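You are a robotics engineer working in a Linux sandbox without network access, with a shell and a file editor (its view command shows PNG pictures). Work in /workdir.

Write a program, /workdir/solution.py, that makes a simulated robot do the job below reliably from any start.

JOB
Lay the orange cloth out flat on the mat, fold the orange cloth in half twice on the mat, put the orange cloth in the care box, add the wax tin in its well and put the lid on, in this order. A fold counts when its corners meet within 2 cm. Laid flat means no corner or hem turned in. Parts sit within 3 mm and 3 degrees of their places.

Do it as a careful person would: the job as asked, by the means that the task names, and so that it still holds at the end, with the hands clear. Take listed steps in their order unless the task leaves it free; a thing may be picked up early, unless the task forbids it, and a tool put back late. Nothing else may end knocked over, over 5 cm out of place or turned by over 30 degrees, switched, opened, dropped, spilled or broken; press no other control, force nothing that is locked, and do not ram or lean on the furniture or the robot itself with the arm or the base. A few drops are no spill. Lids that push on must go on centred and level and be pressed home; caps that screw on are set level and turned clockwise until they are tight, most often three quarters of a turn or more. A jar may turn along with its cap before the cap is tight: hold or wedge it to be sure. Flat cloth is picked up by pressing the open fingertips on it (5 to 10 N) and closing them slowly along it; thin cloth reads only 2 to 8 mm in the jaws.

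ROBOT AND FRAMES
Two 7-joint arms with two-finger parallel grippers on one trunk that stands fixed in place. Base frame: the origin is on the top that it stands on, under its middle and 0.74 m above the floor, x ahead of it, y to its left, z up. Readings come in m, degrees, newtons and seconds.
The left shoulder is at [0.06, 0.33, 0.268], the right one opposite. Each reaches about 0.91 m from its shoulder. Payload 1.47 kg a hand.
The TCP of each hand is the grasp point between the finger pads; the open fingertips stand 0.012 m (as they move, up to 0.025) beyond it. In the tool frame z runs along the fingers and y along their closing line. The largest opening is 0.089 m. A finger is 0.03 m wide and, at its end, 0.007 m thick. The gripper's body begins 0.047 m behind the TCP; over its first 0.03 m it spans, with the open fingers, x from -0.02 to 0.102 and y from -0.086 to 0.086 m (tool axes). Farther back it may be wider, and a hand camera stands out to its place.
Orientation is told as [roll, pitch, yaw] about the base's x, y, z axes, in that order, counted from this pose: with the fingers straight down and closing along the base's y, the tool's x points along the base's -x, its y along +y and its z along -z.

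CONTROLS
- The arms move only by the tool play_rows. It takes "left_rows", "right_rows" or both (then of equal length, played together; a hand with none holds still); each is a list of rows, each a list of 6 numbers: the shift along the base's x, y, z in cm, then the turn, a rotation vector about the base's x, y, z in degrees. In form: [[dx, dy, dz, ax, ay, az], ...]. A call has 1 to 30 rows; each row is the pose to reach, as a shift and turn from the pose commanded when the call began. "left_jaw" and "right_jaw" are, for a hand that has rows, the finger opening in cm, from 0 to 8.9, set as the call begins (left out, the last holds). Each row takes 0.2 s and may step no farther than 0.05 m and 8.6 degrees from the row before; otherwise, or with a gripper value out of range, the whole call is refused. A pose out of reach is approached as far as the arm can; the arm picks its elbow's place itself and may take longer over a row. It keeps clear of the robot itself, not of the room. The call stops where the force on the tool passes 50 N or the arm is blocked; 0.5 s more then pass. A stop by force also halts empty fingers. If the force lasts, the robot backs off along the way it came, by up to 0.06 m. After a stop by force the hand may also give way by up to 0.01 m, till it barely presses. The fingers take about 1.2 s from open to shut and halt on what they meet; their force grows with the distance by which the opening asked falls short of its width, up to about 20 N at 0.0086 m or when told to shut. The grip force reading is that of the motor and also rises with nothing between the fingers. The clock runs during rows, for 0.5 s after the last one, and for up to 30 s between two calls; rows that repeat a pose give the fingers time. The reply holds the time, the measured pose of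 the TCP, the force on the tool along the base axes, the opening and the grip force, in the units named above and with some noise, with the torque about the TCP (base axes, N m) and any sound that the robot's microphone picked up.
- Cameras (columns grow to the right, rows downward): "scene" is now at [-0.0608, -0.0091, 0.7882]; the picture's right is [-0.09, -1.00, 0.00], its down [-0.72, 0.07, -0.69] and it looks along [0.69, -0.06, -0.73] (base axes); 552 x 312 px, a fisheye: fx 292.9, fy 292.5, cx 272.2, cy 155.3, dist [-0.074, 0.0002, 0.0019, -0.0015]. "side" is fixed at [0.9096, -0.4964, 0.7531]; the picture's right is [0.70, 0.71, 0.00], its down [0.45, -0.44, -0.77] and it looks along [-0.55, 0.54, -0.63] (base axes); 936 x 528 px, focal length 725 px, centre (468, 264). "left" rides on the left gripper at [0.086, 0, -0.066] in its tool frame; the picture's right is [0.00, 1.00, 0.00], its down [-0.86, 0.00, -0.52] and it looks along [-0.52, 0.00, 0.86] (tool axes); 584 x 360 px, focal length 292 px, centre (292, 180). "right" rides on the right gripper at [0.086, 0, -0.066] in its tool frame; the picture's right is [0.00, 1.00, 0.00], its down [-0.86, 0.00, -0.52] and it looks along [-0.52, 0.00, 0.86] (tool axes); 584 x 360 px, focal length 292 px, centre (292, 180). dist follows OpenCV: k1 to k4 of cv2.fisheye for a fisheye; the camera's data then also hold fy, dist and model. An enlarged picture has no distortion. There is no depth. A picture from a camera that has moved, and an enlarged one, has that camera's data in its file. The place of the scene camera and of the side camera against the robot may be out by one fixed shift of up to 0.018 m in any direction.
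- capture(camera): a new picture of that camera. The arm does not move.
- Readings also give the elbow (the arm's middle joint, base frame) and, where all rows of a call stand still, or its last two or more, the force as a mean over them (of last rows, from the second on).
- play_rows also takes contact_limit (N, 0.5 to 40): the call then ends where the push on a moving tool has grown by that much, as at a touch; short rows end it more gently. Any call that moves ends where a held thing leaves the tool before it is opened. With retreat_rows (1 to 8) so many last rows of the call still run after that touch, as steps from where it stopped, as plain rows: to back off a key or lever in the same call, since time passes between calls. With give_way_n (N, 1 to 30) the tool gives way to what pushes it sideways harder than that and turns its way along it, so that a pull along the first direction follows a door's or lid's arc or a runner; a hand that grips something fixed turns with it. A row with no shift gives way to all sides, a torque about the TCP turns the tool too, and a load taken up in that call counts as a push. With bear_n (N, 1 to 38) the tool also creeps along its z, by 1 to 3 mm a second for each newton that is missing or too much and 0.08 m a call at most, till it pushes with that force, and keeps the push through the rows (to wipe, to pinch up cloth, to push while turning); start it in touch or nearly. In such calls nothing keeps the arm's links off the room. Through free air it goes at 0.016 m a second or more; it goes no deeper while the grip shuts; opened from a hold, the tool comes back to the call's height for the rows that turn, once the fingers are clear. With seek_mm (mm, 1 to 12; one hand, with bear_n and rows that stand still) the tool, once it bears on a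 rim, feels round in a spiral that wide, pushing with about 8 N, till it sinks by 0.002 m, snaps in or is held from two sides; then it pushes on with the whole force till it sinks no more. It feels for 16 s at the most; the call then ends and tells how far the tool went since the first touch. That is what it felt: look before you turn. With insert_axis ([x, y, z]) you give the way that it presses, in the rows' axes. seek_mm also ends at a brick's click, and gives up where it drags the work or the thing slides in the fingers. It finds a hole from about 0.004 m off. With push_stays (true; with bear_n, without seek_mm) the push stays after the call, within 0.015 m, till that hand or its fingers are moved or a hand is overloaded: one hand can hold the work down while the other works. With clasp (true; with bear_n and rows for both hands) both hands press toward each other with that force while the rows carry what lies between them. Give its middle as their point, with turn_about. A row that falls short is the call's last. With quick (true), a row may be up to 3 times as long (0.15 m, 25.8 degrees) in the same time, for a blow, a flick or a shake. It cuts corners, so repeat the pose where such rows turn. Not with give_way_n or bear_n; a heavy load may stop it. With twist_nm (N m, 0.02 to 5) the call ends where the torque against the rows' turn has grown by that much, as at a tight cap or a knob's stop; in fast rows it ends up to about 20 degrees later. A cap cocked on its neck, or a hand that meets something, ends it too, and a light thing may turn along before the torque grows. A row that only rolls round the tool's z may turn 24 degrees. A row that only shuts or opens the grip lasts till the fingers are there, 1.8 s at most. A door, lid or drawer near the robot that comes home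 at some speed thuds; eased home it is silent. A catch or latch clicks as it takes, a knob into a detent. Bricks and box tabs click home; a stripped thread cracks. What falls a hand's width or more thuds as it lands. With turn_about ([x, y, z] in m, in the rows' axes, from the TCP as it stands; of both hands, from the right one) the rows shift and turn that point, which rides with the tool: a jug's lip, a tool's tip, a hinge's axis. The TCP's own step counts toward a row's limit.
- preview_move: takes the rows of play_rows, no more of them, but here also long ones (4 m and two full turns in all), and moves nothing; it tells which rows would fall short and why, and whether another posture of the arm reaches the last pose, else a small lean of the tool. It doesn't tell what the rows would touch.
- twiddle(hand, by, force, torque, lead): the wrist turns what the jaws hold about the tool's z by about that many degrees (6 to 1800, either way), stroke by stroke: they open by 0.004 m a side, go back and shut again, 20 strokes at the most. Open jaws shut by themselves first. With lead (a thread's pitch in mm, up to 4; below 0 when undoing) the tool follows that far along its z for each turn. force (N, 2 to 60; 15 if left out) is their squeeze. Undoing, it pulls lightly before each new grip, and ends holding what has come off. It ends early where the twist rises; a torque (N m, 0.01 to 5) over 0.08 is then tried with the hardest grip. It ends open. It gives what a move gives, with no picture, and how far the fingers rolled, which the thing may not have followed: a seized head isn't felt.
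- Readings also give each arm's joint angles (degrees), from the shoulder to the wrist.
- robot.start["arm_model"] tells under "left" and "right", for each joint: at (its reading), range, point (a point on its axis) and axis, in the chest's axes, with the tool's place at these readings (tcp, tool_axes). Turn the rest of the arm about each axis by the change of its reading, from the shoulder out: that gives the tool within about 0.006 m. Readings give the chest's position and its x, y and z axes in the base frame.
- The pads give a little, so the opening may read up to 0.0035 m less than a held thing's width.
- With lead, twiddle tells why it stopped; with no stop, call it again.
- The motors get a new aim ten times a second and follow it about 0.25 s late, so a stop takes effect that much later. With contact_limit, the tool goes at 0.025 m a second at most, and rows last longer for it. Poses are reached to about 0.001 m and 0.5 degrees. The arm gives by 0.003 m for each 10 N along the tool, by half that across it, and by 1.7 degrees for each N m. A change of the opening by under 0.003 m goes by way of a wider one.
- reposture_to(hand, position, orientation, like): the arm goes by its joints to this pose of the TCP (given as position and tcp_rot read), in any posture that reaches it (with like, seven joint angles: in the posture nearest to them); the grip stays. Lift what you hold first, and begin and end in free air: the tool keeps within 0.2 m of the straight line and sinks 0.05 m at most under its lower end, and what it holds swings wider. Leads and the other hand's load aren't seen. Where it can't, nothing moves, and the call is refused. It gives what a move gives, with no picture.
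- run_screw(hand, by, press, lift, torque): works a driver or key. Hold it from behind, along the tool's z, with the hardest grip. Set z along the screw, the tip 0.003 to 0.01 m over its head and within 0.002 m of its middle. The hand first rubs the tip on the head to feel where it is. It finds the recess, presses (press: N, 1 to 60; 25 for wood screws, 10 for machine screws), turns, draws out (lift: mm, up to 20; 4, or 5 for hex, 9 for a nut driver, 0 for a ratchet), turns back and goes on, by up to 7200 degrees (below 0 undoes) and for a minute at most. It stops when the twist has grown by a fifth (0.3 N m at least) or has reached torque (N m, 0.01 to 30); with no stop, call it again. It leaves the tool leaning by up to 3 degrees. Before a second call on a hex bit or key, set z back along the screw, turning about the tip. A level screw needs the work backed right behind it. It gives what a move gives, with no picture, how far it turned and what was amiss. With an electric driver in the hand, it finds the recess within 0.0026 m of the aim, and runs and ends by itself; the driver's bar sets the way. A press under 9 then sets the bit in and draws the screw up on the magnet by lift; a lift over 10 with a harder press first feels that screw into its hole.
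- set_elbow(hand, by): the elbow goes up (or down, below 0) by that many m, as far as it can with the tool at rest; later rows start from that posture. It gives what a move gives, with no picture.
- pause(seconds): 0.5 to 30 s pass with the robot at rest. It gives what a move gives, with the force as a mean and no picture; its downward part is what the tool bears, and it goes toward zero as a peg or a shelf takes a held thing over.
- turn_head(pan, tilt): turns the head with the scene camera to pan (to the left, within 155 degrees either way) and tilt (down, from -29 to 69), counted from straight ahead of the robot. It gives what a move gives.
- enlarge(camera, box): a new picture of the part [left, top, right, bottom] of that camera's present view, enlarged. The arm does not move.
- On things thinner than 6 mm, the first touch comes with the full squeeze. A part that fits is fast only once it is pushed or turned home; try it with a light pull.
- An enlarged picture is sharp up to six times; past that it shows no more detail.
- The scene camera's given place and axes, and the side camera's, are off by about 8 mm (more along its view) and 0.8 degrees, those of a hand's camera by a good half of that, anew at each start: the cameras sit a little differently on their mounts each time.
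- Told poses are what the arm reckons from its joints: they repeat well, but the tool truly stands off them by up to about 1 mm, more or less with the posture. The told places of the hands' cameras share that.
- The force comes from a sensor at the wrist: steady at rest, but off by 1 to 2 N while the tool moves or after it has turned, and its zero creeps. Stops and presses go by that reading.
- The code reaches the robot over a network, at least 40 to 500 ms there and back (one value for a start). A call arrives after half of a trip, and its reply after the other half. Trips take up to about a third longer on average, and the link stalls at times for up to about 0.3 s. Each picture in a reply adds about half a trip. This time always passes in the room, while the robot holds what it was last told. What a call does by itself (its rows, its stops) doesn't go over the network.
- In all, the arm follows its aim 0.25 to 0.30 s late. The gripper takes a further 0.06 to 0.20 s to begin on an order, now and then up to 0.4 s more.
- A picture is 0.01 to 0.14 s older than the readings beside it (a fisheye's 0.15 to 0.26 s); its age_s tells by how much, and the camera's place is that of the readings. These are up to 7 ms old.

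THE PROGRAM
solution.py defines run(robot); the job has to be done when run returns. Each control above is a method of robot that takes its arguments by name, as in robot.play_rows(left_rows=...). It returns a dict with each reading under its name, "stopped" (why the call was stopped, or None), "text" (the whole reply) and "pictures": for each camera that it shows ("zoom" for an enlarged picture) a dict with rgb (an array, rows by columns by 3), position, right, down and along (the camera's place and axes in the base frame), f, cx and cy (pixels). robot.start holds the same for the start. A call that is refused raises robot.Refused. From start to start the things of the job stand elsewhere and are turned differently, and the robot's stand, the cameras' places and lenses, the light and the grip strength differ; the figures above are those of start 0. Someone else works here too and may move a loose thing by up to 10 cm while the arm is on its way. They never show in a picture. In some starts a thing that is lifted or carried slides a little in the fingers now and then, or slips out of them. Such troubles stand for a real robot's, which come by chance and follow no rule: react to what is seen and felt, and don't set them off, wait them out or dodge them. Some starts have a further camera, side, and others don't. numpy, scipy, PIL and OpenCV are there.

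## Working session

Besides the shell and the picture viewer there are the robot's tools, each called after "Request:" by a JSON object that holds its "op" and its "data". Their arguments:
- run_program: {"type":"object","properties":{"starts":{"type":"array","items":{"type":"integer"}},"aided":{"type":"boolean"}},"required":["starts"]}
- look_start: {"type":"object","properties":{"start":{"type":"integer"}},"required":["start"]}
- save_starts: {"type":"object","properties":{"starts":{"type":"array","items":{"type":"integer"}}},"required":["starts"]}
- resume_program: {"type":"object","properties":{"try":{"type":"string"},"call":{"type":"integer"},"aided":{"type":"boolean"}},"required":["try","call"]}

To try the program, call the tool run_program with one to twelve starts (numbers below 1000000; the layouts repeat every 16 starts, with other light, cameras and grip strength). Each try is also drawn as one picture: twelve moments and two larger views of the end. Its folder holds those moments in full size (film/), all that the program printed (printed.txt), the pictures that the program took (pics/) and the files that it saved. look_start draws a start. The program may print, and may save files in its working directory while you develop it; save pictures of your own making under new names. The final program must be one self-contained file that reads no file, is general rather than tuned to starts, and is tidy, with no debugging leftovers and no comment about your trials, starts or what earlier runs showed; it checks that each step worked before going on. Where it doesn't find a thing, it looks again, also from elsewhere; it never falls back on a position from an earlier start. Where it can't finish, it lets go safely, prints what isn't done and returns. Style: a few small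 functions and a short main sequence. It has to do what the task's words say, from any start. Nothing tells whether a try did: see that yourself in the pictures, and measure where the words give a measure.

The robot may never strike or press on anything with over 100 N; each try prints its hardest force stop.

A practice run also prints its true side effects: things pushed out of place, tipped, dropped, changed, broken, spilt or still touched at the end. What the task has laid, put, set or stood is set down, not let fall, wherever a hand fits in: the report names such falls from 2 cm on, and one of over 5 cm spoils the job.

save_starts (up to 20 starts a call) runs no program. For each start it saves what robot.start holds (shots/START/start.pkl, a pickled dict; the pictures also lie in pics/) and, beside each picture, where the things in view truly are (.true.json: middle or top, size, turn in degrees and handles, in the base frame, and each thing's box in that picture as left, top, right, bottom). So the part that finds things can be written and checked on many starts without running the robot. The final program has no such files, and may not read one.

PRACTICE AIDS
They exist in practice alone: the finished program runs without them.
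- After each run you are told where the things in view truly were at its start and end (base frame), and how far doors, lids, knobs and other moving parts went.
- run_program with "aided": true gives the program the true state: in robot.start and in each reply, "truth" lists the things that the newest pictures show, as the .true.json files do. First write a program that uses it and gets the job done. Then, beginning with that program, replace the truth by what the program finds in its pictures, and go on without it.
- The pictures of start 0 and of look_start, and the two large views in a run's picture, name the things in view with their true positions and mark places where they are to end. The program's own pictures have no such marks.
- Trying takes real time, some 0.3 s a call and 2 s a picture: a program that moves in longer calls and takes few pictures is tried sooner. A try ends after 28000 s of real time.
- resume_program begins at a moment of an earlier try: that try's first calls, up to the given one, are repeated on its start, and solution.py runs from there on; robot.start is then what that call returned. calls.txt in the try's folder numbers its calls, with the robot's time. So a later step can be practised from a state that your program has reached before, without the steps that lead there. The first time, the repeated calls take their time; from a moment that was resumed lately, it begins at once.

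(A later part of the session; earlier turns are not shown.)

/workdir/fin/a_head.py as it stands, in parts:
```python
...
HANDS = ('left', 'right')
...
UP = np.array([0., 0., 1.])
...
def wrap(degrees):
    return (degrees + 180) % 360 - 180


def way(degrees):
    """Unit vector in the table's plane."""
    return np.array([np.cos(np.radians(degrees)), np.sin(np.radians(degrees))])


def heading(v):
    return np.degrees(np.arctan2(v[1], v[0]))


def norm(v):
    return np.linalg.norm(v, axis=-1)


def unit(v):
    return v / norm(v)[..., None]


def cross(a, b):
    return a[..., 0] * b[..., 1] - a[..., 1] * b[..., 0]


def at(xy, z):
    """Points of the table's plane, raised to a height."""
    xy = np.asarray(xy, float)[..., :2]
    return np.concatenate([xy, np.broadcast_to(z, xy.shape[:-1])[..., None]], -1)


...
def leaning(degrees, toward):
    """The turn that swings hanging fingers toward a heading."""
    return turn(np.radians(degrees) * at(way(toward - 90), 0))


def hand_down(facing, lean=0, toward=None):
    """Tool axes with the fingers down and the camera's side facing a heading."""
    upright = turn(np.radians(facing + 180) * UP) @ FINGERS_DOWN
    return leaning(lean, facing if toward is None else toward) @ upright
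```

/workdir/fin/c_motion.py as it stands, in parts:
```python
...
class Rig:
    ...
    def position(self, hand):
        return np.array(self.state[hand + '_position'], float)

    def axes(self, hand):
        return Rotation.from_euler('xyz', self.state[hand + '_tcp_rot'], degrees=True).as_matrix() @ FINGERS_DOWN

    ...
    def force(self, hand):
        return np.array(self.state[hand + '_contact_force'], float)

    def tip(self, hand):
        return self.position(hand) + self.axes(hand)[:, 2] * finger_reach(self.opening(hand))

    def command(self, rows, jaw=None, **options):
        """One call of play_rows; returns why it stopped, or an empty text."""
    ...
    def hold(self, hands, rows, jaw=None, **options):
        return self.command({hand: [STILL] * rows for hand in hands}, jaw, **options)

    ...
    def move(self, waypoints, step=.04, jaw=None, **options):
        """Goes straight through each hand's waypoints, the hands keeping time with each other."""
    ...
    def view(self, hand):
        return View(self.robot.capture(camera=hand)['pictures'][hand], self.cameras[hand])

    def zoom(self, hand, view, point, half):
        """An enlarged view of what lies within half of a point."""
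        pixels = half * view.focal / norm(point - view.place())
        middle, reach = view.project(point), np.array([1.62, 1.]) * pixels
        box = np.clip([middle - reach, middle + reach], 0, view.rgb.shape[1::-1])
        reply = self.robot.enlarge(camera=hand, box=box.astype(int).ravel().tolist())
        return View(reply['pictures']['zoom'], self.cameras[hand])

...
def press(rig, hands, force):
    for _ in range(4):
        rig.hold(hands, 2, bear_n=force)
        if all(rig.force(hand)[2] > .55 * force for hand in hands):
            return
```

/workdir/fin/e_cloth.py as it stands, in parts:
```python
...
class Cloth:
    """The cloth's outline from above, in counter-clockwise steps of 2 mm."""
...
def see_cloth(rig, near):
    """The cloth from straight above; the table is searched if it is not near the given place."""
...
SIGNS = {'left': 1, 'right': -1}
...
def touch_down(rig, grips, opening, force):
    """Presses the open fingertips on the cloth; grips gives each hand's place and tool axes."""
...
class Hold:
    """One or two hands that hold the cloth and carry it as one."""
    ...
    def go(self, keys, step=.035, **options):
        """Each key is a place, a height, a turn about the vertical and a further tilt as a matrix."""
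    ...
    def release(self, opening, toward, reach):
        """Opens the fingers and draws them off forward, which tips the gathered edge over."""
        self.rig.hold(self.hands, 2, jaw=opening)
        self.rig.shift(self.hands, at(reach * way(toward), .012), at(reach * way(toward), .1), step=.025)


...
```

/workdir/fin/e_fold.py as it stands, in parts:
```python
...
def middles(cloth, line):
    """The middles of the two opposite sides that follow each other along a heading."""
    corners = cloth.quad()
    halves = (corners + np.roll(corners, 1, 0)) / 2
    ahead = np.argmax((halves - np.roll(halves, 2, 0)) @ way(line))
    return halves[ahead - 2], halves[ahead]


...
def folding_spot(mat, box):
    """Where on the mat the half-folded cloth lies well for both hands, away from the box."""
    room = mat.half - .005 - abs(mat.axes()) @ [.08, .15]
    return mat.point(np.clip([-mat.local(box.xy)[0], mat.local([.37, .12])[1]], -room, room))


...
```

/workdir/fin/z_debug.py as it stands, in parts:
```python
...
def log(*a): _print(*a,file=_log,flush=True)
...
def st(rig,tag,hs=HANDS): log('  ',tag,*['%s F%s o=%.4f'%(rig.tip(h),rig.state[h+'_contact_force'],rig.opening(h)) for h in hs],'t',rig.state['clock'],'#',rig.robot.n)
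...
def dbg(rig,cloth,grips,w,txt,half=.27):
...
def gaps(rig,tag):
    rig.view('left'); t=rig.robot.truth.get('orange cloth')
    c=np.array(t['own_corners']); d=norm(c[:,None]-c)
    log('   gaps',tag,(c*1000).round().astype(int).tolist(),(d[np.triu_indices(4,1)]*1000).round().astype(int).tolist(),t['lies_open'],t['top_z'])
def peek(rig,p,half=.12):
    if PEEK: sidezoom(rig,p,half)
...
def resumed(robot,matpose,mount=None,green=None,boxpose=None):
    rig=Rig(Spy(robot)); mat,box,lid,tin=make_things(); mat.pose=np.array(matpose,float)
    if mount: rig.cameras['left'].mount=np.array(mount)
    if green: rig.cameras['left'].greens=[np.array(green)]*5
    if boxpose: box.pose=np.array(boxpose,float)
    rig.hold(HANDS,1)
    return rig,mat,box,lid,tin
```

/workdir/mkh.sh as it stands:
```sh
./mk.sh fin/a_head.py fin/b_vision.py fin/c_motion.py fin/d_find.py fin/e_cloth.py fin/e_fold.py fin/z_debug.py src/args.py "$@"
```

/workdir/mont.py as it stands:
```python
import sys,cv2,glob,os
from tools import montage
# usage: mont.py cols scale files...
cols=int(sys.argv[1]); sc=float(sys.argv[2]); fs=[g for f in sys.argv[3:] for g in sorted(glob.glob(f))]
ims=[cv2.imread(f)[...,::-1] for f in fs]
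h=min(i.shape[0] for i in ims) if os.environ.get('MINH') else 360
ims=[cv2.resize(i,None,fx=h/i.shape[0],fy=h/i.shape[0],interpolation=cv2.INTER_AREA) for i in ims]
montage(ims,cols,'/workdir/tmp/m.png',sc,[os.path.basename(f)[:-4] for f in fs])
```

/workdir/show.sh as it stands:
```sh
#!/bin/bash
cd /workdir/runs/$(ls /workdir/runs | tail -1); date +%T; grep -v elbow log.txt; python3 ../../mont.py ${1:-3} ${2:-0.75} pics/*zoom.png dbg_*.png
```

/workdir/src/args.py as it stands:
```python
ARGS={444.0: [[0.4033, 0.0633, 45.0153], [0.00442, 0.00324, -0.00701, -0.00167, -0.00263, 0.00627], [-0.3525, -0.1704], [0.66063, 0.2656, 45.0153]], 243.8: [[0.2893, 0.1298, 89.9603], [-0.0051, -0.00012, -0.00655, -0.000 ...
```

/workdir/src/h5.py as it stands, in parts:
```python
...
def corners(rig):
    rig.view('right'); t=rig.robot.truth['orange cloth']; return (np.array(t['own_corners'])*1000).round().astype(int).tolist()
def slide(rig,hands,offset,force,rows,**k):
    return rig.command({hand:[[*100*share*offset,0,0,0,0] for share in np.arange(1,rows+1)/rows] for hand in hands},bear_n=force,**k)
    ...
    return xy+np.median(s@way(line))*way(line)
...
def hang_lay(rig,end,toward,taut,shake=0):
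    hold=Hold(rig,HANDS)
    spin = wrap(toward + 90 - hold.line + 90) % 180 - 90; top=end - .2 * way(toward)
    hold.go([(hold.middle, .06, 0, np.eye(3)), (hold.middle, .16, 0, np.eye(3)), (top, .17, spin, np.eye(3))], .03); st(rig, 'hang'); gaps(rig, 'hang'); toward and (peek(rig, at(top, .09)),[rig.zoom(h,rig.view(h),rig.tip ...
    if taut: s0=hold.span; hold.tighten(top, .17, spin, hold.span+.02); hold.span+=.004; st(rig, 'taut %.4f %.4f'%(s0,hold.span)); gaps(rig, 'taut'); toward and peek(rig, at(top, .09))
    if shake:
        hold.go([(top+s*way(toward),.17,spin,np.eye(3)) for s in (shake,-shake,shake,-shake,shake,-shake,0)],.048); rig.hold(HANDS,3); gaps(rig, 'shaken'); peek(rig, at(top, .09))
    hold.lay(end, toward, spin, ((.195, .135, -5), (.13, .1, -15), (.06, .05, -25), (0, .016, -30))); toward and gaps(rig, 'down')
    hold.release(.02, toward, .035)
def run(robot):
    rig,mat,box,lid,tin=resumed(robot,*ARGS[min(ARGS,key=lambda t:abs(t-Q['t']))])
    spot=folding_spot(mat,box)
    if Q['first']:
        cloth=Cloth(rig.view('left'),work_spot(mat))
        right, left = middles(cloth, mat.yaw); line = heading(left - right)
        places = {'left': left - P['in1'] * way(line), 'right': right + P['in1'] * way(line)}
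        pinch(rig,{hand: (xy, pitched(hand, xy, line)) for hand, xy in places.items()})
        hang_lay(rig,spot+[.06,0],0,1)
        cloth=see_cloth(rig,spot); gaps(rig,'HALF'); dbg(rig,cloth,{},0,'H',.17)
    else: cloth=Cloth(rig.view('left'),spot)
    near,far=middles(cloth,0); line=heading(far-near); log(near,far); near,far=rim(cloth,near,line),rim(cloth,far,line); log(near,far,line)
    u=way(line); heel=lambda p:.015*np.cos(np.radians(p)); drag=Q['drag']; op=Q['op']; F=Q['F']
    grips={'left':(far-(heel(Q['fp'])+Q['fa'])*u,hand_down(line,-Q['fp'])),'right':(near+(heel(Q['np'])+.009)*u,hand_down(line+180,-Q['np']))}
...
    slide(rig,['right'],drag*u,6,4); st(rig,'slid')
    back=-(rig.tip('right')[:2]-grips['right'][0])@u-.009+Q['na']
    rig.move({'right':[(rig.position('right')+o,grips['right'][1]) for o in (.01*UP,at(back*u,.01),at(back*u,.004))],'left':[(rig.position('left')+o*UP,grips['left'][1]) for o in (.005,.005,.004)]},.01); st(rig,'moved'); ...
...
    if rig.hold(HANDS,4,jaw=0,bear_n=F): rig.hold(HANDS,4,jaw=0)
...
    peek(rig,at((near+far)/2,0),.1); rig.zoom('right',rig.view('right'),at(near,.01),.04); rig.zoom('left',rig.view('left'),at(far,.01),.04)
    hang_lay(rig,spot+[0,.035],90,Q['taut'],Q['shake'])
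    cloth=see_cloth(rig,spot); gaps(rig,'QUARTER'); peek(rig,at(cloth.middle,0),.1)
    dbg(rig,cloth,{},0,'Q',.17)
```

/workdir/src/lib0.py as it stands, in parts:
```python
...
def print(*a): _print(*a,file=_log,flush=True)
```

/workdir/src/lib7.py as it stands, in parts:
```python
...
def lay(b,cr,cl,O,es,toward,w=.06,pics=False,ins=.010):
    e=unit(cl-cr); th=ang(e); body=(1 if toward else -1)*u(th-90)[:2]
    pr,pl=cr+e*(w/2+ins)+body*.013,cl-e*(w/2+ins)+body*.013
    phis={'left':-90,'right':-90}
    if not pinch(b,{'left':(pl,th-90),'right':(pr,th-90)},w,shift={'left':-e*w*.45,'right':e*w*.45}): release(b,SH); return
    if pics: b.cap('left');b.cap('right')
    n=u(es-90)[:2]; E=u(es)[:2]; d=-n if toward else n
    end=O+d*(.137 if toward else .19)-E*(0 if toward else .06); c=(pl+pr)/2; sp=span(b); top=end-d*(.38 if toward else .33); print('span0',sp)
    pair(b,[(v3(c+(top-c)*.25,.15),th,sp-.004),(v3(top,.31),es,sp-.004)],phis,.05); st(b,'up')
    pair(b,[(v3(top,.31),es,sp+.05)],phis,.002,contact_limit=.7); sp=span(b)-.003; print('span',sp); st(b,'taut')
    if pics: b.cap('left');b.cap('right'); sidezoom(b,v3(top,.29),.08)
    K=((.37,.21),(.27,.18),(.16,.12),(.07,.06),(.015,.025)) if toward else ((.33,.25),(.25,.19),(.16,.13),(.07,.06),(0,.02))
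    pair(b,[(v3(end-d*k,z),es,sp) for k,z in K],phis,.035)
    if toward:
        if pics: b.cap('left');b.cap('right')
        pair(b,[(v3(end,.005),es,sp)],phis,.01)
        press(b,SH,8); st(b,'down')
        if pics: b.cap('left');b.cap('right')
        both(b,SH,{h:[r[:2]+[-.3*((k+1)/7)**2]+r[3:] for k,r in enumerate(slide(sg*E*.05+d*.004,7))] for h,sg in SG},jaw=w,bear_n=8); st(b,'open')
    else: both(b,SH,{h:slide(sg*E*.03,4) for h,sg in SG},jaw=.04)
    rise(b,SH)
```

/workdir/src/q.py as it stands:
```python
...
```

View /workdir/tmp/m.png

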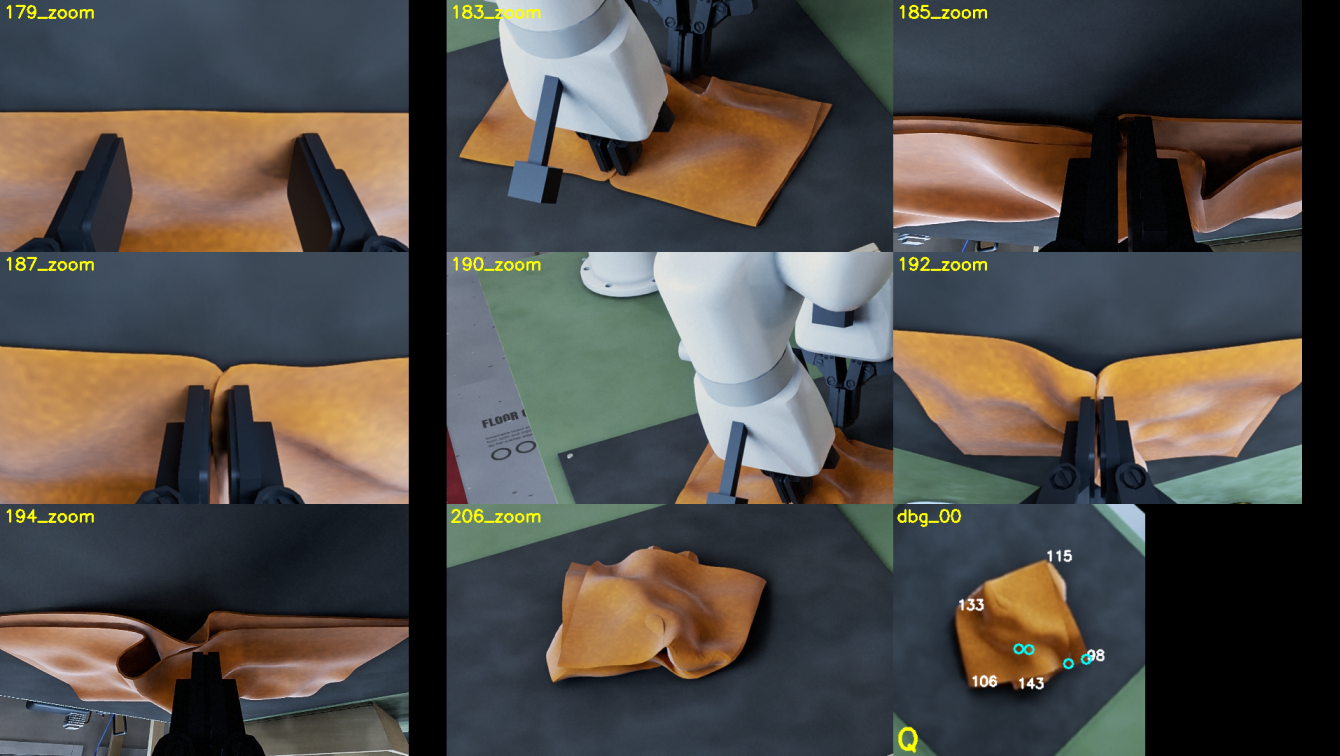

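```bash
cd /workdir && python3 - <<'EOF'
s=open('/workdir/src/h5.py').read()
s=s.replace("def hang_lay(","""def roll_load(rig,h):
    R=rig.axes(h); T=np.array(rig.state[h+'_torque'])-np.cross(rig.tip(h)-rig.position(h),rig.force(h))
    return T@at(unit(R[:2,0]),0)
def tq(rig,tag): log('      tq',tag,*['%s %.3f roll %.2f'%(h,roll_load(rig,h),np.degrees(rig.axes(h)[2,1])) for h in HANDS])
def hang_lay(""")
old=s[s.index("    touch_down(rig,grips,op,6)"):s.index("    peek(rig,at((near+far)/2,0),.1); rig.zoom")]
new='''    touch_down(rig,grips,op,6); st(rig,'touch'); tq(rig,'touch')
    slide(rig,['right'],drag*u,6,4); st(rig,'slid')
    back=-(rig.tip('right')[:2]-grips['right'][0])@u-.009+Q['na']
    rig.move({'right':[(rig.position('right')+o,grips['right'][1]) for o in (.01*UP,at(back*u,.01),at(back*u,.004))],'left':[(rig.position('left')+o*UP,grips['left'][1]) for o in (.005,.005,.004)]},.01); st(rig,'moved'); log(corners(rig)); rig.hold(HANDS,2); tq(rig,'air')
    zero={h:roll_load(rig,h) for h in HANDS}
    press(rig,HANDS,F); st(rig,'pressed'); tq(rig,'pressed')
    for k in range(Q['level']):
        rig.command({h:[[0,0,0,*(Q['gain']*(roll_load(rig,h)-zero[h])*at(unit(rig.axes(h)[:2,0]),0))]]*2 for h in HANDS},bear_n=F); st(rig,'level'); tq(rig,'level')
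    if Q['mid']: rig.hold(HANDS,3,jaw=Q['mid'],bear_n=F); st(rig,'mid'); tq(rig,'mid'); log(corners(rig)); [rig.zoom(h,rig.view(h),rig.tip(h),.04) for h in HANDS]
    if rig.hold(HANDS,4,jaw=0,bear_n=F): rig.hold(HANDS,4,jaw=0)
    st(rig,'pinched'); tq(rig,'pinched'); log(corners(rig))
'''
s=s.replace(old,new)
open('/workdir/src/h5.py','w').write(s)
EOF
echo "Q=dict(t=266,first=0,drag=.013,op=.06,F=8,fp=15,fa=.004,np=18,na=.003,taut=0,shake=0,level=2,gain=2.5,mid=.03)" > src/q.py
./mkh.sh src/q.py src/h5.py
```

```text
13:35:35
```

Request:
{"op": "resume_program", "data": {"try": "040_start5", "call": 126, "aided": true}}

```text
start 5: the program ran to its end; ended at 368 s after 45 calls; force stops 0; side effects: none; picture: runs/042_start5/film.png
truly, at the start (base frame, m): orange cloth middle [0.236, -0.235, 0.024], its own corners [[0.205, -0.338, 0.001], [0.241, -0.246, 0.006], [0.192, -0.133, 0.001], [0.259, -0.289, 0.027]], 19% lying open; mat top [0.403, 0.064, 0.003], turned 45.0 degrees; care box top [0.681, 0.245, 0.005], turned 45.0 degrees; wax tin middle [0.091, -0.183, 0.016], turned 107.0 degrees; box lid middle [0.493, 0.57, 0.02], turned -161.0 degrees; oil flask middle [0.57, 0.312, 0.018], turned 45.0 degrees; care box middle [0.66, 0.266, 0.028], turned 45.0 degrees
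truly, at the end (base frame, m): orange cloth middle [0.364, 0.04, 0.014], its own corners [[0.307, -0.026, 0.009], [0.302, -0.018, 0.004], [0.285, -0.03, 0.004], [0.3, -0.033, 0.008]], 25% lying open; mat top [0.403, 0.064, 0.003], turned 45.0 degrees; care box top [0.681, 0.245, 0.005], turned 45.0 degrees; wax tin middle [0.091, -0.183, 0.016], turned 107.0 degrees; box lid middle [0.493, 0.57, 0.02], turned -161.0 degrees
```

```bash
/workdir/show.sh 4 .55
```

```text
13:38:38
[0.2945 0.06  ] [0.4438 0.0614]
[0.2934 0.06  ] [0.4437 0.0614] 0.5282041
   touch [0.4246 0.0611 0.0081] F[-0.7, 1.1, 4.7] o=0.0596 [0.3178 0.0609 0.0087] F[-1.1, -1.3, 4.4] o=0.0603 t 320.6 # 6
      tq touch left 0.057 roll -0.19 right -0.026 roll 0.10
   slid [0.4246 0.0611 0.0081] F[-0.5, 1.0, 4.7] o=0.0596 [0.3283 0.0622 0.0084] F[-4.2, -0.7, 5.2] o=0.0603 t 322.2 # 7
   moved [0.4234 0.0612 0.009 ] F[-0.3, 0.2, 0.0] o=0.0596 [0.3132 0.0604 0.011 ] F[-0.2, 0.0, 0.2] o=0.0601 t 323.9 # 8
[[300, -84, 6], [298, 203, 6], [295, 209, 4], [295, -83, 5]]
      tq air left -0.034 roll -0.10 right 0.000 roll -0.10
   pressed [0.4237 0.0608 0.0082] F[-1.2, 1.8, 9.5] o=0.0603 [0.3143 0.0611 0.0087] F[-3.5, -3.1, 9.4] o=0.0612 t 326.6 # 11
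      tq pressed left 0.121 roll -0.29 right 0.147 roll -0.29
   level [0.4237 0.0608 0.0082] F[-2.0, 0.7, 8.6] o=0.0603 [0.3143 0.0612 0.0087] F[-2.8, -1.8, 7.1] o=0.0608 t 327.7 # 12
      tq level left 0.054 roll -0.39 right 0.062 roll -0.38
   level [0.4237 0.0608 0.0082] F[-1.9, 0.7, 8.6] o=0.0603 [0.3143 0.0612 0.0088] F[-3.0, -1.8, 7.1] o=0.0608 t 328.9 # 13
      tq level left 0.054 roll -0.39 right 0.063 roll -0.38
   mid [0.4244 0.0616 0.0084] F[-0.5, 2.1, 8.2] o=0.0316 [0.3154 0.0604 0.0082] F[-1.6, -3.7, 8.0] o=0.0308 t 331.6 # 14
      tq mid left 0.038 roll -0.58 right 0.120 roll -0.85
[[305, -75, 6], [303, 194, 6], [300, 205, 4], [300, -73, 5]]
   pinched [0.424  0.0612 0.0079] F[-1.2, 2.7, 10.3] o=0.0041 [0.317  0.0606 0.008 ] F[-0.4, -2.6, 8.5] o=0.0036 t 339.6 # 20
      tq pinched left 0.049 roll -0.97 right 0.027 roll -0.57
[[312, -70, 6], [310, 183, 6], [307, 191, 4], [306, -68, 4]]
   hang [ 0.4166 -0.1007  0.1664] F[-0.2, 0.2, 0.0] o=0.0020 [ 0.309  -0.1018  0.1657] F[0.0, 0.6, -0.2] o=0.0036 t 346.0 # 28
   gaps hang [[323, -124, 41], [315, -79, 44], [294, -98, 32], [309, -122, 34]] [46, 40, 16, 31, 45, 28] 0.13 0.189
   gaps down [[305, -27, 9], [302, -18, 4], [285, -30, 4], [298, -33, 8]] [11, 21, 9, 21, 16, 14] 0.25 0.043
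   gaps QUARTER [[307, -26, 9], [302, -18, 4], [285, -30, 4], [300, -33, 8]] [11, 23, 10, 21, 16, 16] 0.25 0.045
#0 call 45 t 367 Q share 0.244
   own  [[0.307, -0.026, 0.009], [0.302, -0.018, 0.004], [0.285, -0.03, 0.004], [0.3, -0.033, 0.008]] 0.25 0.045
```

View /workdir/tmp/m.png

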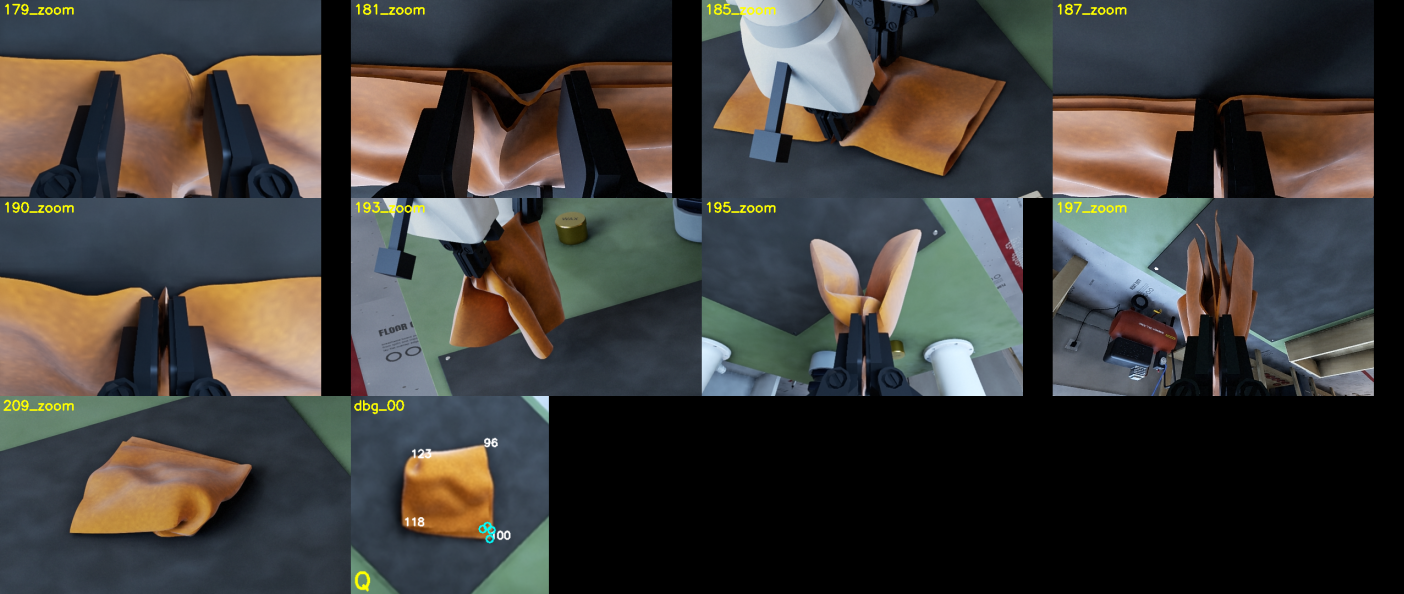

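```bash
cd /workdir && python3 - <<'EOF'
s=open('/workdir/src/h5.py').read()
s=s.replace("    if taut: s0","""    if toward:
        base=dict(hold.axes)
        for a,b in Q['unpitch']:
            hold.axes={'left':leaning(a,hold.line)@base['left'],'right':leaning(b,hold.line+180)@base['right']}; hold.go([(top,.17,spin,np.eye(3))],.02); rig.hold(HANDS,2); st(rig,'unpitch'); gaps(rig,'unpitch %d %d'%(a,b)); peek(rig,at(top,.09)); rig.zoom('left',rig.view('left'),rig.tip('left')-.03*UP,.08)
    if taut: s0""")
open('/workdir/src/h5.py','w').write(s)
EOF
echo "Q=dict(t=266,first=0,drag=.012,op=.06,F=8,fp=25,fa=.004,np=18,na=.003,taut=1,shake=0,level=1,gain=3.5,mid=0,unpitch=[(15,0),(30,0)])" > src/q.py
./mkh.sh src/q.py src/h5.py
```

```text
13:39:39
```

Request:
{"op": "resume_program", "data": {"try": "040_start5", "call": 126, "aided": true}}

```text
start 5: the program ran to its end; ended at 374 s after 53 calls; force stops 0; side effects: none; picture: runs/043_start5/film.png
truly, at the start (base frame, m): orange cloth middle [0.236, -0.235, 0.024], its own corners [[0.205, -0.338, 0.001], [0.241, -0.246, 0.006], [0.192, -0.133, 0.001], [0.259, -0.289, 0.027]], 19% lying open; mat top [0.403, 0.064, 0.003], turned 45.0 degrees; care box top [0.681, 0.245, 0.005], turned 45.0 degrees; wax tin middle [0.091, -0.183, 0.016], turned 107.0 degrees; box lid middle [0.493, 0.57, 0.02], turned -161.0 degrees; oil flask middle [0.57, 0.312, 0.018], turned 45.0 degrees; care box middle [0.66, 0.266, 0.028], turned 45.0 degrees
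truly, at the end (base frame, m): orange cloth middle [0.365, 0.033, 0.01], its own corners [[0.304, -0.032, 0.008], [0.295, -0.029, 0.005], [0.286, -0.02, 0.005], [0.312, -0.058, 0.007]], 28% lying open; mat top [0.403, 0.064, 0.003], turned 45.0 degrees; care box top [0.681, 0.245, 0.005], turned 45.0 degrees; wax tin middle [0.091, -0.183, 0.016], turned 107.0 degrees; box lid middle [0.493, 0.57, 0.02], turned -161.0 degrees
```

```bash
/workdir/show.sh 4 .55
```

```text
13:43:04
[0.2945 0.06  ] [0.4438 0.0614]
[0.2934 0.06  ] [0.4437 0.0614] 0.5282041
   touch [0.4263 0.0608 0.0107] F[0.6, 1.0, 5.6] o=0.0601 [0.3169 0.0615 0.0095] F[-1.9, -1.4, 6.0] o=0.0603 t 320.7 # 6
      tq touch left 0.081 roll 0.00 right 0.092 roll 0.10
   slid [0.4263 0.0607 0.0107] F[0.5, 1.0, 5.7] o=0.0601 [0.3272 0.0616 0.0088] F[-3.1, -0.5, 4.8] o=0.0601 t 322.3 # 7
   moved [0.4239 0.0613 0.0118] F[-0.3, 0.0, 0.0] o=0.0596 [0.3126 0.0606 0.0112] F[-0.1, 0.0, 0.2] o=0.0601 t 324.0 # 8
[[300, -86, 6], [298, 204, 6], [295, 209, 4], [295, -84, 6]]
      tq air left -0.022 roll -0.00 right 0.034 roll -0.00
   pressed [0.424  0.0609 0.0108] F[0.5, 1.3, 9.1] o=0.0603 [0.3137 0.0614 0.0085] F[-2.9, -1.2, 6.8] o=0.0603 t 326.7 # 11
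      tq pressed left 0.124 roll -0.09 right 0.136 roll 0.00
   level [0.424  0.0608 0.0107] F[0.4, 1.4, 9.1] o=0.0603 [0.3142 0.0628 0.0083] F[-2.2, 0.0, 5.6] o=0.0608 t 327.9 # 12
      tq level left 0.102 roll -0.09 right -0.061 roll -0.28
   pinched [0.4237 0.0608 0.0108] F[-0.6, 0.6, 10.2] o=0.0048 [0.3175 0.0627 0.0088] F[1.1, -0.8, 8.4] o=0.0069 t 334.2 # 13
      tq pinched left -0.024 roll -0.18 right 0.001 roll -0.09
[[302, -65, 6], [297, 170, 6], [289, 174, 4], [302, -74, 5]]
   hang [ 0.4162 -0.1015  0.1649] F[-0.4, 0.1, -0.1] o=0.0020 [ 0.309  -0.1042  0.1643] F[0.3, 0.1, 0.1] o=0.0020 t 339.7 # 21
   gaps hang [[295, -116, 41], [295, -95, 49], [281, -98, 45], [315, -95, 4]] [22, 23, 47, 15, 49, 53] 0.12 0.179
   unpitch [ 0.4174 -0.1013  0.1707] F[-0.1, 0.0, -0.1] o=0.0020 [ 0.3122 -0.1012  0.1704] F[0.2, 0.0, -0.3] o=0.0020 t 344.1 # 29
   gaps unpitch 15 0 [[294, -119, 48], [303, -91, 55], [290, -95, 52], [314, -116, 9]] [30, 25, 44, 14, 53, 54] 0.13 0.184
   unpitch [ 0.4178 -0.1008  0.1694] F[-0.6, 0.5, 0.3] o=0.0020 [ 0.3113 -0.1022  0.1694] F[0.7, -0.2, -0.2] o=0.0020 t 347.9 # 35
   gaps unpitch 30 0 [[295, -121, 47], [307, -83, 59], [298, -92, 52], [313, -116, 8]] [42, 30, 43, 15, 61, 52] 0.13 0.182
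   STOP #40 350.4 stopped in row 2 (right hand): the force on the tool changed by as much as was asked; the commanded pose now lies on the row's lin
   taut 0.1062 0.1107 [ 0.4196 -0.102   0.1703] F[0.0, -0.1, -0.2] o=0.0020 [ 0.308  -0.1021  0.1702] F[0.1, 0.1, 0.0] o=0.0020 t 350.4 # 40
   gaps taut [[302, -114, 36], [300, -71, 58], [291, -90, 53], [309, -120, 9]] [48, 31, 29, 22, 70, 56] 0.13 0.179
   gaps down [[304, -31, 9], [295, -30, 5], [286, -21, 6], [312, -58, 7]] [10, 21, 28, 13, 33, 45] 0.27 0.04
   gaps QUARTER [[304, -32, 8], [295, -29, 5], [286, -20, 5], [312, -58, 7]] [10, 22, 27, 13, 34, 46] 0.28 0.04
#0 call 53 t 372 Q share 0.268
   own  [[0.304, -0.032, 0.008], [0.295, -0.029, 0.005], [0.286, -0.02, 0.005], [0.312, -0.058, 0.007]] 0.28 0.04
```

View /workdir/tmp/m.png

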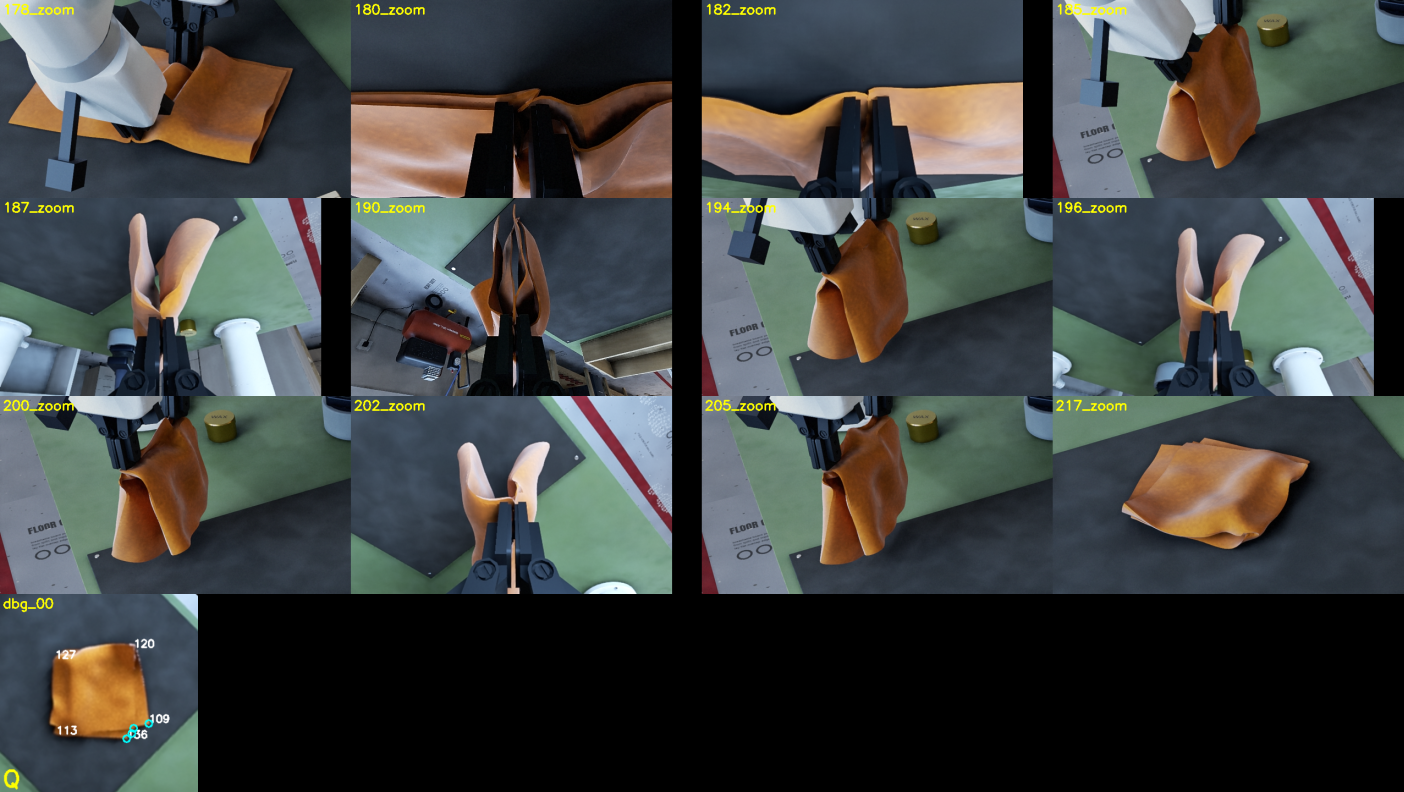

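```bash
cd /workdir && cat > src/h6.py <<'EOF'
MOVES=10
def corners(rig):
    rig.view('right'); t=rig.robot.truth['orange cloth']; return (np.array(t['own_corners'])*1000).round().astype(int).tolist()
def roll_load(rig,h):
    R=rig.axes(h); T=np.array(rig.state[h+'_torque'])-np.cross(rig.tip(h)-rig.position(h),rig.force(h))
    return T@at(unit(R[:2,0]),0)
def tq(rig,tag): log('      tq',tag,*['%s %.3f roll %.2f'%(h,roll_load(rig,h),np.degrees(rig.axes(h)[2,1])) for h in HANDS])
def shots(rig,p,half=.05): peek(rig,p,.11); [rig.zoom(h,rig.view(h),rig.tip(h),half) for h in HANDS]
def run(robot):
    rig,mat,box,lid,tin=resumed(robot,*ARGS[min(ARGS,key=lambda t:abs(t-Q['t']))])
    spot=folding_spot(mat,box)
    cloth=Cloth(rig.view('left'),spot)
    start,goal=middles(cloth,90); toward=heading(goal-start); u=way(toward); v=way(toward-90); log(start,goal,toward)
    op,pin,F=Q['op'],Q['pin'],Q['F']; roll=leaning(Q['roll'],toward)
    grips={h:(start+(pin-op/2)*u+SIGNS[h]*Q['half']*v, roll@hand_down(toward-90*SIGNS[h],-Q['pitch'])) for h in HANDS}
    touch_down(rig,grips,op,F); st(rig,'touch'); tq(rig,'touch')
    n=Q['n']
    for k in range(n):
        o=op*(1-(k+1)/n)
        rig.command({h:[[*100*s*op/n/2*u*Q['follow'],0,0,0,0] for s in (.33,.67,1)] for h in HANDS},o,bear_n=F); st(rig,'step'); tq(rig,'step')
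        if k==n//2-1: shots(rig,at(start,0)); log(corners(rig))
    rig.hold(HANDS,2,jaw=0); st(rig,'shut'); shots(rig,at(start,0)); log(corners(rig))
    hold=Hold(rig,HANDS); mid=(start+goal)/2; r=norm(goal-start)/2-pin
    spin=wrap(toward-90-hold.line); hold.axes={h:hand_down(toward-90*SIGNS[h],-Q['pitch']) for h in HANDS}
    key=lambda s,z,roll:(mid+s*r*u,z,0,leaning(roll,toward))
    hold.go([key(-.9,.035,0),key(-.5,.075,0),key(0,.09,-10)],.025); st(rig,'up'); gaps(rig,'up'); shots(rig,at(mid,.05),.08)
    hold.go([key(.5,.075,-20),key(.85,.04,-30),key(Q['end'],.02,-35)],.025); st(rig,'down'); gaps(rig,'down'); shots(rig,at(mid+.07*u,.02),.08)
    hold.release(.035,toward,.04)
    cloth=see_cloth(rig,spot+.07*u); gaps(rig,'QUARTER'); peek(rig,at(cloth.middle,0),.1)
    dbg(rig,cloth,{},0,'Q',.17)
EOF
echo "Q=dict(t=266,op=.06,pin=.054,F=7,roll=3.5,half=.058,pitch=4,n=6,follow=1,end=1)" > src/q.py
./mkh.sh src/q.py src/h6.py; python3 - <<'EOF'
exec(open('/workdir/fin/a_head.py').read())
R=leaning(3.5,90)@hand_down(0); print(R, 'height of +y finger',R[2,1]*np.sign(R[1,1])*.03)
EOF
```

```text
13:45:48
[[ 1.00000000e+00 -1.22464680e-16  0.00000000e+00]
 [-1.22236259e-16 -9.98134798e-01  6.10485395e-02]
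 [-7.47628985e-18 -6.10485395e-02 -9.98134798e-01]] height of +y finger 0.001831456186045706
```

Request:
{"op": "resume_program", "data": {"try": "040_start5", "call": 126, "aided": true}}

```text
start 5: the program ran to its end; ended at 363 s after 50 calls; force stops 0; side effects: none; picture: runs/044_start5/film.png
truly, at the start (base frame, m): orange cloth middle [0.236, -0.235, 0.024], its own corners [[0.205, -0.338, 0.001], [0.241, -0.246, 0.006], [0.192, -0.133, 0.001], [0.259, -0.289, 0.027]], 19% lying open; mat top [0.403, 0.064, 0.003], turned 45.0 degrees; care box top [0.681, 0.245, 0.005], turned 45.0 degrees; wax tin middle [0.091, -0.183, 0.016], turned 107.0 degrees; box lid middle [0.493, 0.57, 0.02], turned -161.0 degrees; oil flask middle [0.57, 0.312, 0.018], turned 45.0 degrees; care box middle [0.66, 0.266, 0.028], turned 45.0 degrees
truly, at the end (base frame, m): orange cloth middle [0.367, 0.129, 0.009], its own corners [[0.304, 0.193, 0.007], [0.297, 0.207, 0.006], [0.296, 0.209, 0.004], [0.35, 0.095, 0.013]], 28% lying open; mat top [0.403, 0.064, 0.003], turned 45.0 degrees; care box top [0.681, 0.245, 0.005], turned 45.0 degrees; wax tin middle [0.091, -0.183, 0.016], turned 107.0 degrees; box lid middle [0.493, 0.57, 0.02], turned -161.0 degrees
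```

```bash
/workdir/show.sh 3 .65
```

```text
13:48:39
[ 0.3689 -0.0895] [0.3694 0.2109] 89.89215
   touch [ 0.427  -0.0676  0.005 ] F[-1.7, -0.4, 4.8] o=0.0603 [ 0.3109 -0.0642  0.0058] F[-2.3, -1.9, 8.0] o=0.0608 t 320.4 # 6
      tq touch left -0.187 roll -3.09 right 0.221 roll 3.29
   step [ 0.4275 -0.0664  0.0053] F[-1.0, -5.7, 6.4] o=0.0519 [ 0.311  -0.0614  0.0054] F[-0.1, -5.1, 5.6] o=0.0512 t 321.7 # 7
      tq step left -0.217 roll -2.39 right 0.143 roll 3.09
   step [ 0.4273 -0.061   0.0051] F[-0.1, -5.9, 6.5] o=0.0416 [ 0.3114 -0.0565  0.0055] F[0.2, -5.9, 7.3] o=0.0405 t 323.1 # 8
      tq step left -0.196 roll -2.30 right 0.070 roll 2.99
   step [ 0.4272 -0.0565  0.005 ] F[0.1, -5.6, 6.4] o=0.0300 [ 0.3117 -0.0481  0.0057] F[0.1, -0.7, 4.2] o=0.0295 t 325.1 # 9
      tq step left -0.108 roll -2.30 right 0.019 roll 3.49
[[300, -59, 17], [297, 206, 6], [296, 209, 4], [301, -59, 13]]
   step [ 0.4275 -0.0515  0.0049] F[-0.9, -5.5, 7.4] o=0.0209 [ 0.3118 -0.0434  0.0054] F[-0.1, -1.1, 6.4] o=0.0196 t 328.7 # 17
      tq step left -0.081 roll -2.50 right -0.137 roll 3.79
   step [ 0.4278 -0.045   0.0047] F[-0.8, -3.8, 6.8] o=0.0092 [ 0.3115 -0.0399  0.0056] F[0.3, -3.3, 6.4] o=0.0136 t 330.6 # 18
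      tq step left 0.026 roll -2.99 right -0.101 roll 3.69
   step [ 0.4276 -0.0399  0.0047] F[-0.5, -4.6, 6.3] o=0.0069 [ 0.3117 -0.034   0.0054] F[-1.6, -4.7, 10.7] o=0.0125 t 331.9 # 19
      tq step left 0.076 roll -2.99 right -0.068 roll 3.79
   shut [ 0.4276 -0.0398  0.0047] F[-0.5, -4.5, 6.5] o=0.0069 [ 0.3117 -0.0341  0.0055] F[-0.9, -2.8, 5.8] o=0.0125 t 333.1 # 20
[[305, -40, 30], [297, 206, 6], [295, 209, 4], [299, -39, 7]]
   up [0.4258 0.0634 0.0846] F[-0.1, -0.2, -0.8] o=0.0064 [0.3104 0.0629 0.0882] F[0.0, 0.1, -0.1] o=0.0125 t 338.2 # 27
   gaps up [[303, 63, 114], [297, 206, 6], [295, 209, 4], [334, 30, 31]] [179, 183, 95, 4, 182, 185] 0.33 0.114
   down [0.4274 0.1532 0.0206] F[-0.2, -1.3, -2.1] o=0.0060 [0.3119 0.16   0.0202] F[-0.2, 0.4, 0.0] o=0.0127 t 343.1 # 34
   gaps down [[305, 171, 43], [297, 207, 6], [295, 209, 4], [335, 92, 16]] [52, 55, 89, 3, 122, 124] 0.28 0.043
   STOP #42 348.1 stopped in row 2 (left hand): the arm was blocked (arm near the other arm); the commanded pose is now the measured one
   gaps QUARTER [[304, 193, 7], [297, 207, 6], [296, 209, 4], [350, 95, 13]] [16, 18, 108, 3, 124, 126] 0.28 0.027
#0 call 50 t 362 Q share 0.266
   own  [[0.304, 0.193, 0.007], [0.297, 0.207, 0.006], [0.296, 0.209, 0.004], [0.35, 0.095, 0.013]] 0.28 0.027
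```

View /workdir/tmp/m.png

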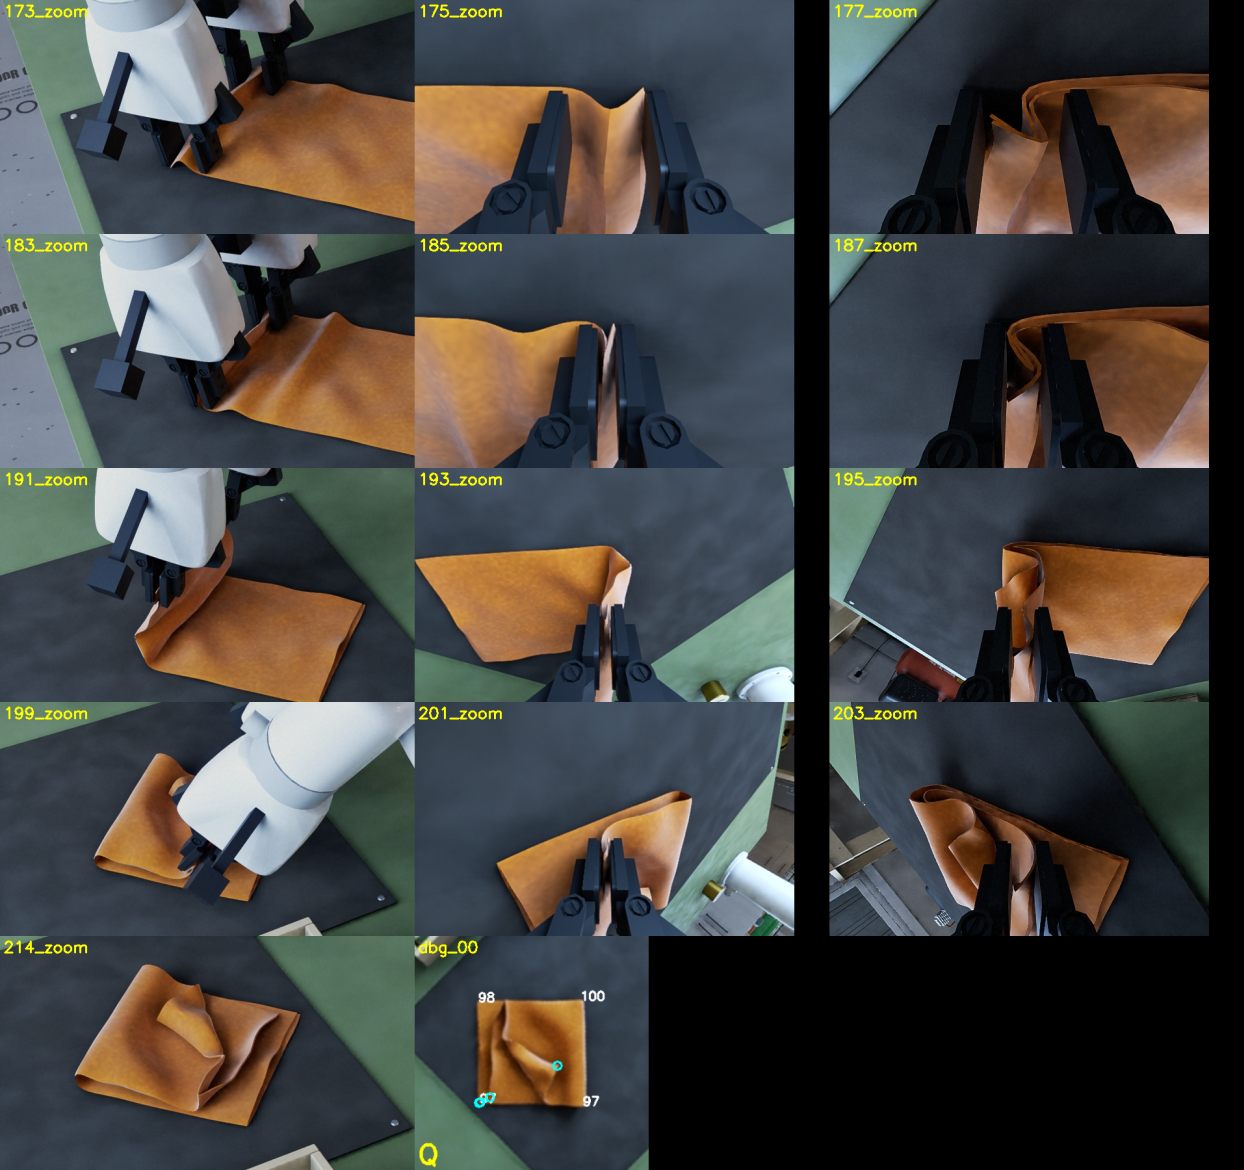

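```bash
cd /workdir && python3 - <<'EOF'
s=open('/workdir/src/h6.py').read()
s=s.replace("Q['half']*v, roll@hand_down(toward-90*SIGNS[h],-Q['pitch']))","Q['half'][h]*v, roll@hand_down(toward-90*SIGNS[h],-Q['pitch'][h]))")
s=s.replace("-Q['pitch']) for h in HANDS}\n    key","-Q['carry'][h]) for h in HANDS}\n    key")
s=s.replace("    n=Q['n']\n","""    n=Q['n']
    for k in range(Q['level']):
        rig.command({h:[[0,0,0,*(3*roll_load(rig,h)*at(unit(rig.axes(h)[:2,0]),0))]]*2 for h in HANDS},bear_n=F); tq(rig,'level')
""")
open('/workdir/src/h6.py','w').write(s)
EOF
echo "Q=dict(t=266,op=.058,pin=.054,F=7,roll=1.8,half=dict(left=.058,right=.064),pitch=dict(left=14,right=0),carry=dict(left=14,right=0),n=5,follow=1,end=1.1,level=1)" > src/q.py
./mkh.sh src/q.py src/h6.py
```

```text
13:49:39
```

Request:
{"op": "resume_program", "data": {"try": "040_start5", "call": 126, "aided": true}}

```text
start 5: the program ran to its end; ended at 362 s after 50 calls; force stops 0; side effects: none; picture: runs/045_start5/film.png
truly, at the start (base frame, m): orange cloth middle [0.236, -0.235, 0.024], its own corners [[0.205, -0.338, 0.001], [0.241, -0.246, 0.006], [0.192, -0.133, 0.001], [0.259, -0.289, 0.027]], 19% lying open; mat top [0.403, 0.064, 0.003], turned 45.0 degrees; care box top [0.681, 0.245, 0.005], turned 45.0 degrees; wax tin middle [0.091, -0.183, 0.016], turned 107.0 degrees; box lid middle [0.493, 0.57, 0.02], turned -161.0 degrees; oil flask middle [0.57, 0.312, 0.018], turned 45.0 degrees; care box middle [0.66, 0.266, 0.028], turned 45.0 degrees
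truly, at the end (base frame, m): orange cloth middle [0.372, 0.126, 0.009], its own corners [[0.304, 0.205, 0.017], [0.299, 0.208, 0.006], [0.297, 0.209, 0.004], [0.407, 0.031, 0.005]], 29% lying open; mat top [0.403, 0.064, 0.003], turned 45.0 degrees; care box top [0.681, 0.245, 0.005], turned 45.0 degrees; wax tin middle [0.091, -0.183, 0.016], turned 107.0 degrees; box lid middle [0.493, 0.57, 0.02], turned -161.0 degrees
```

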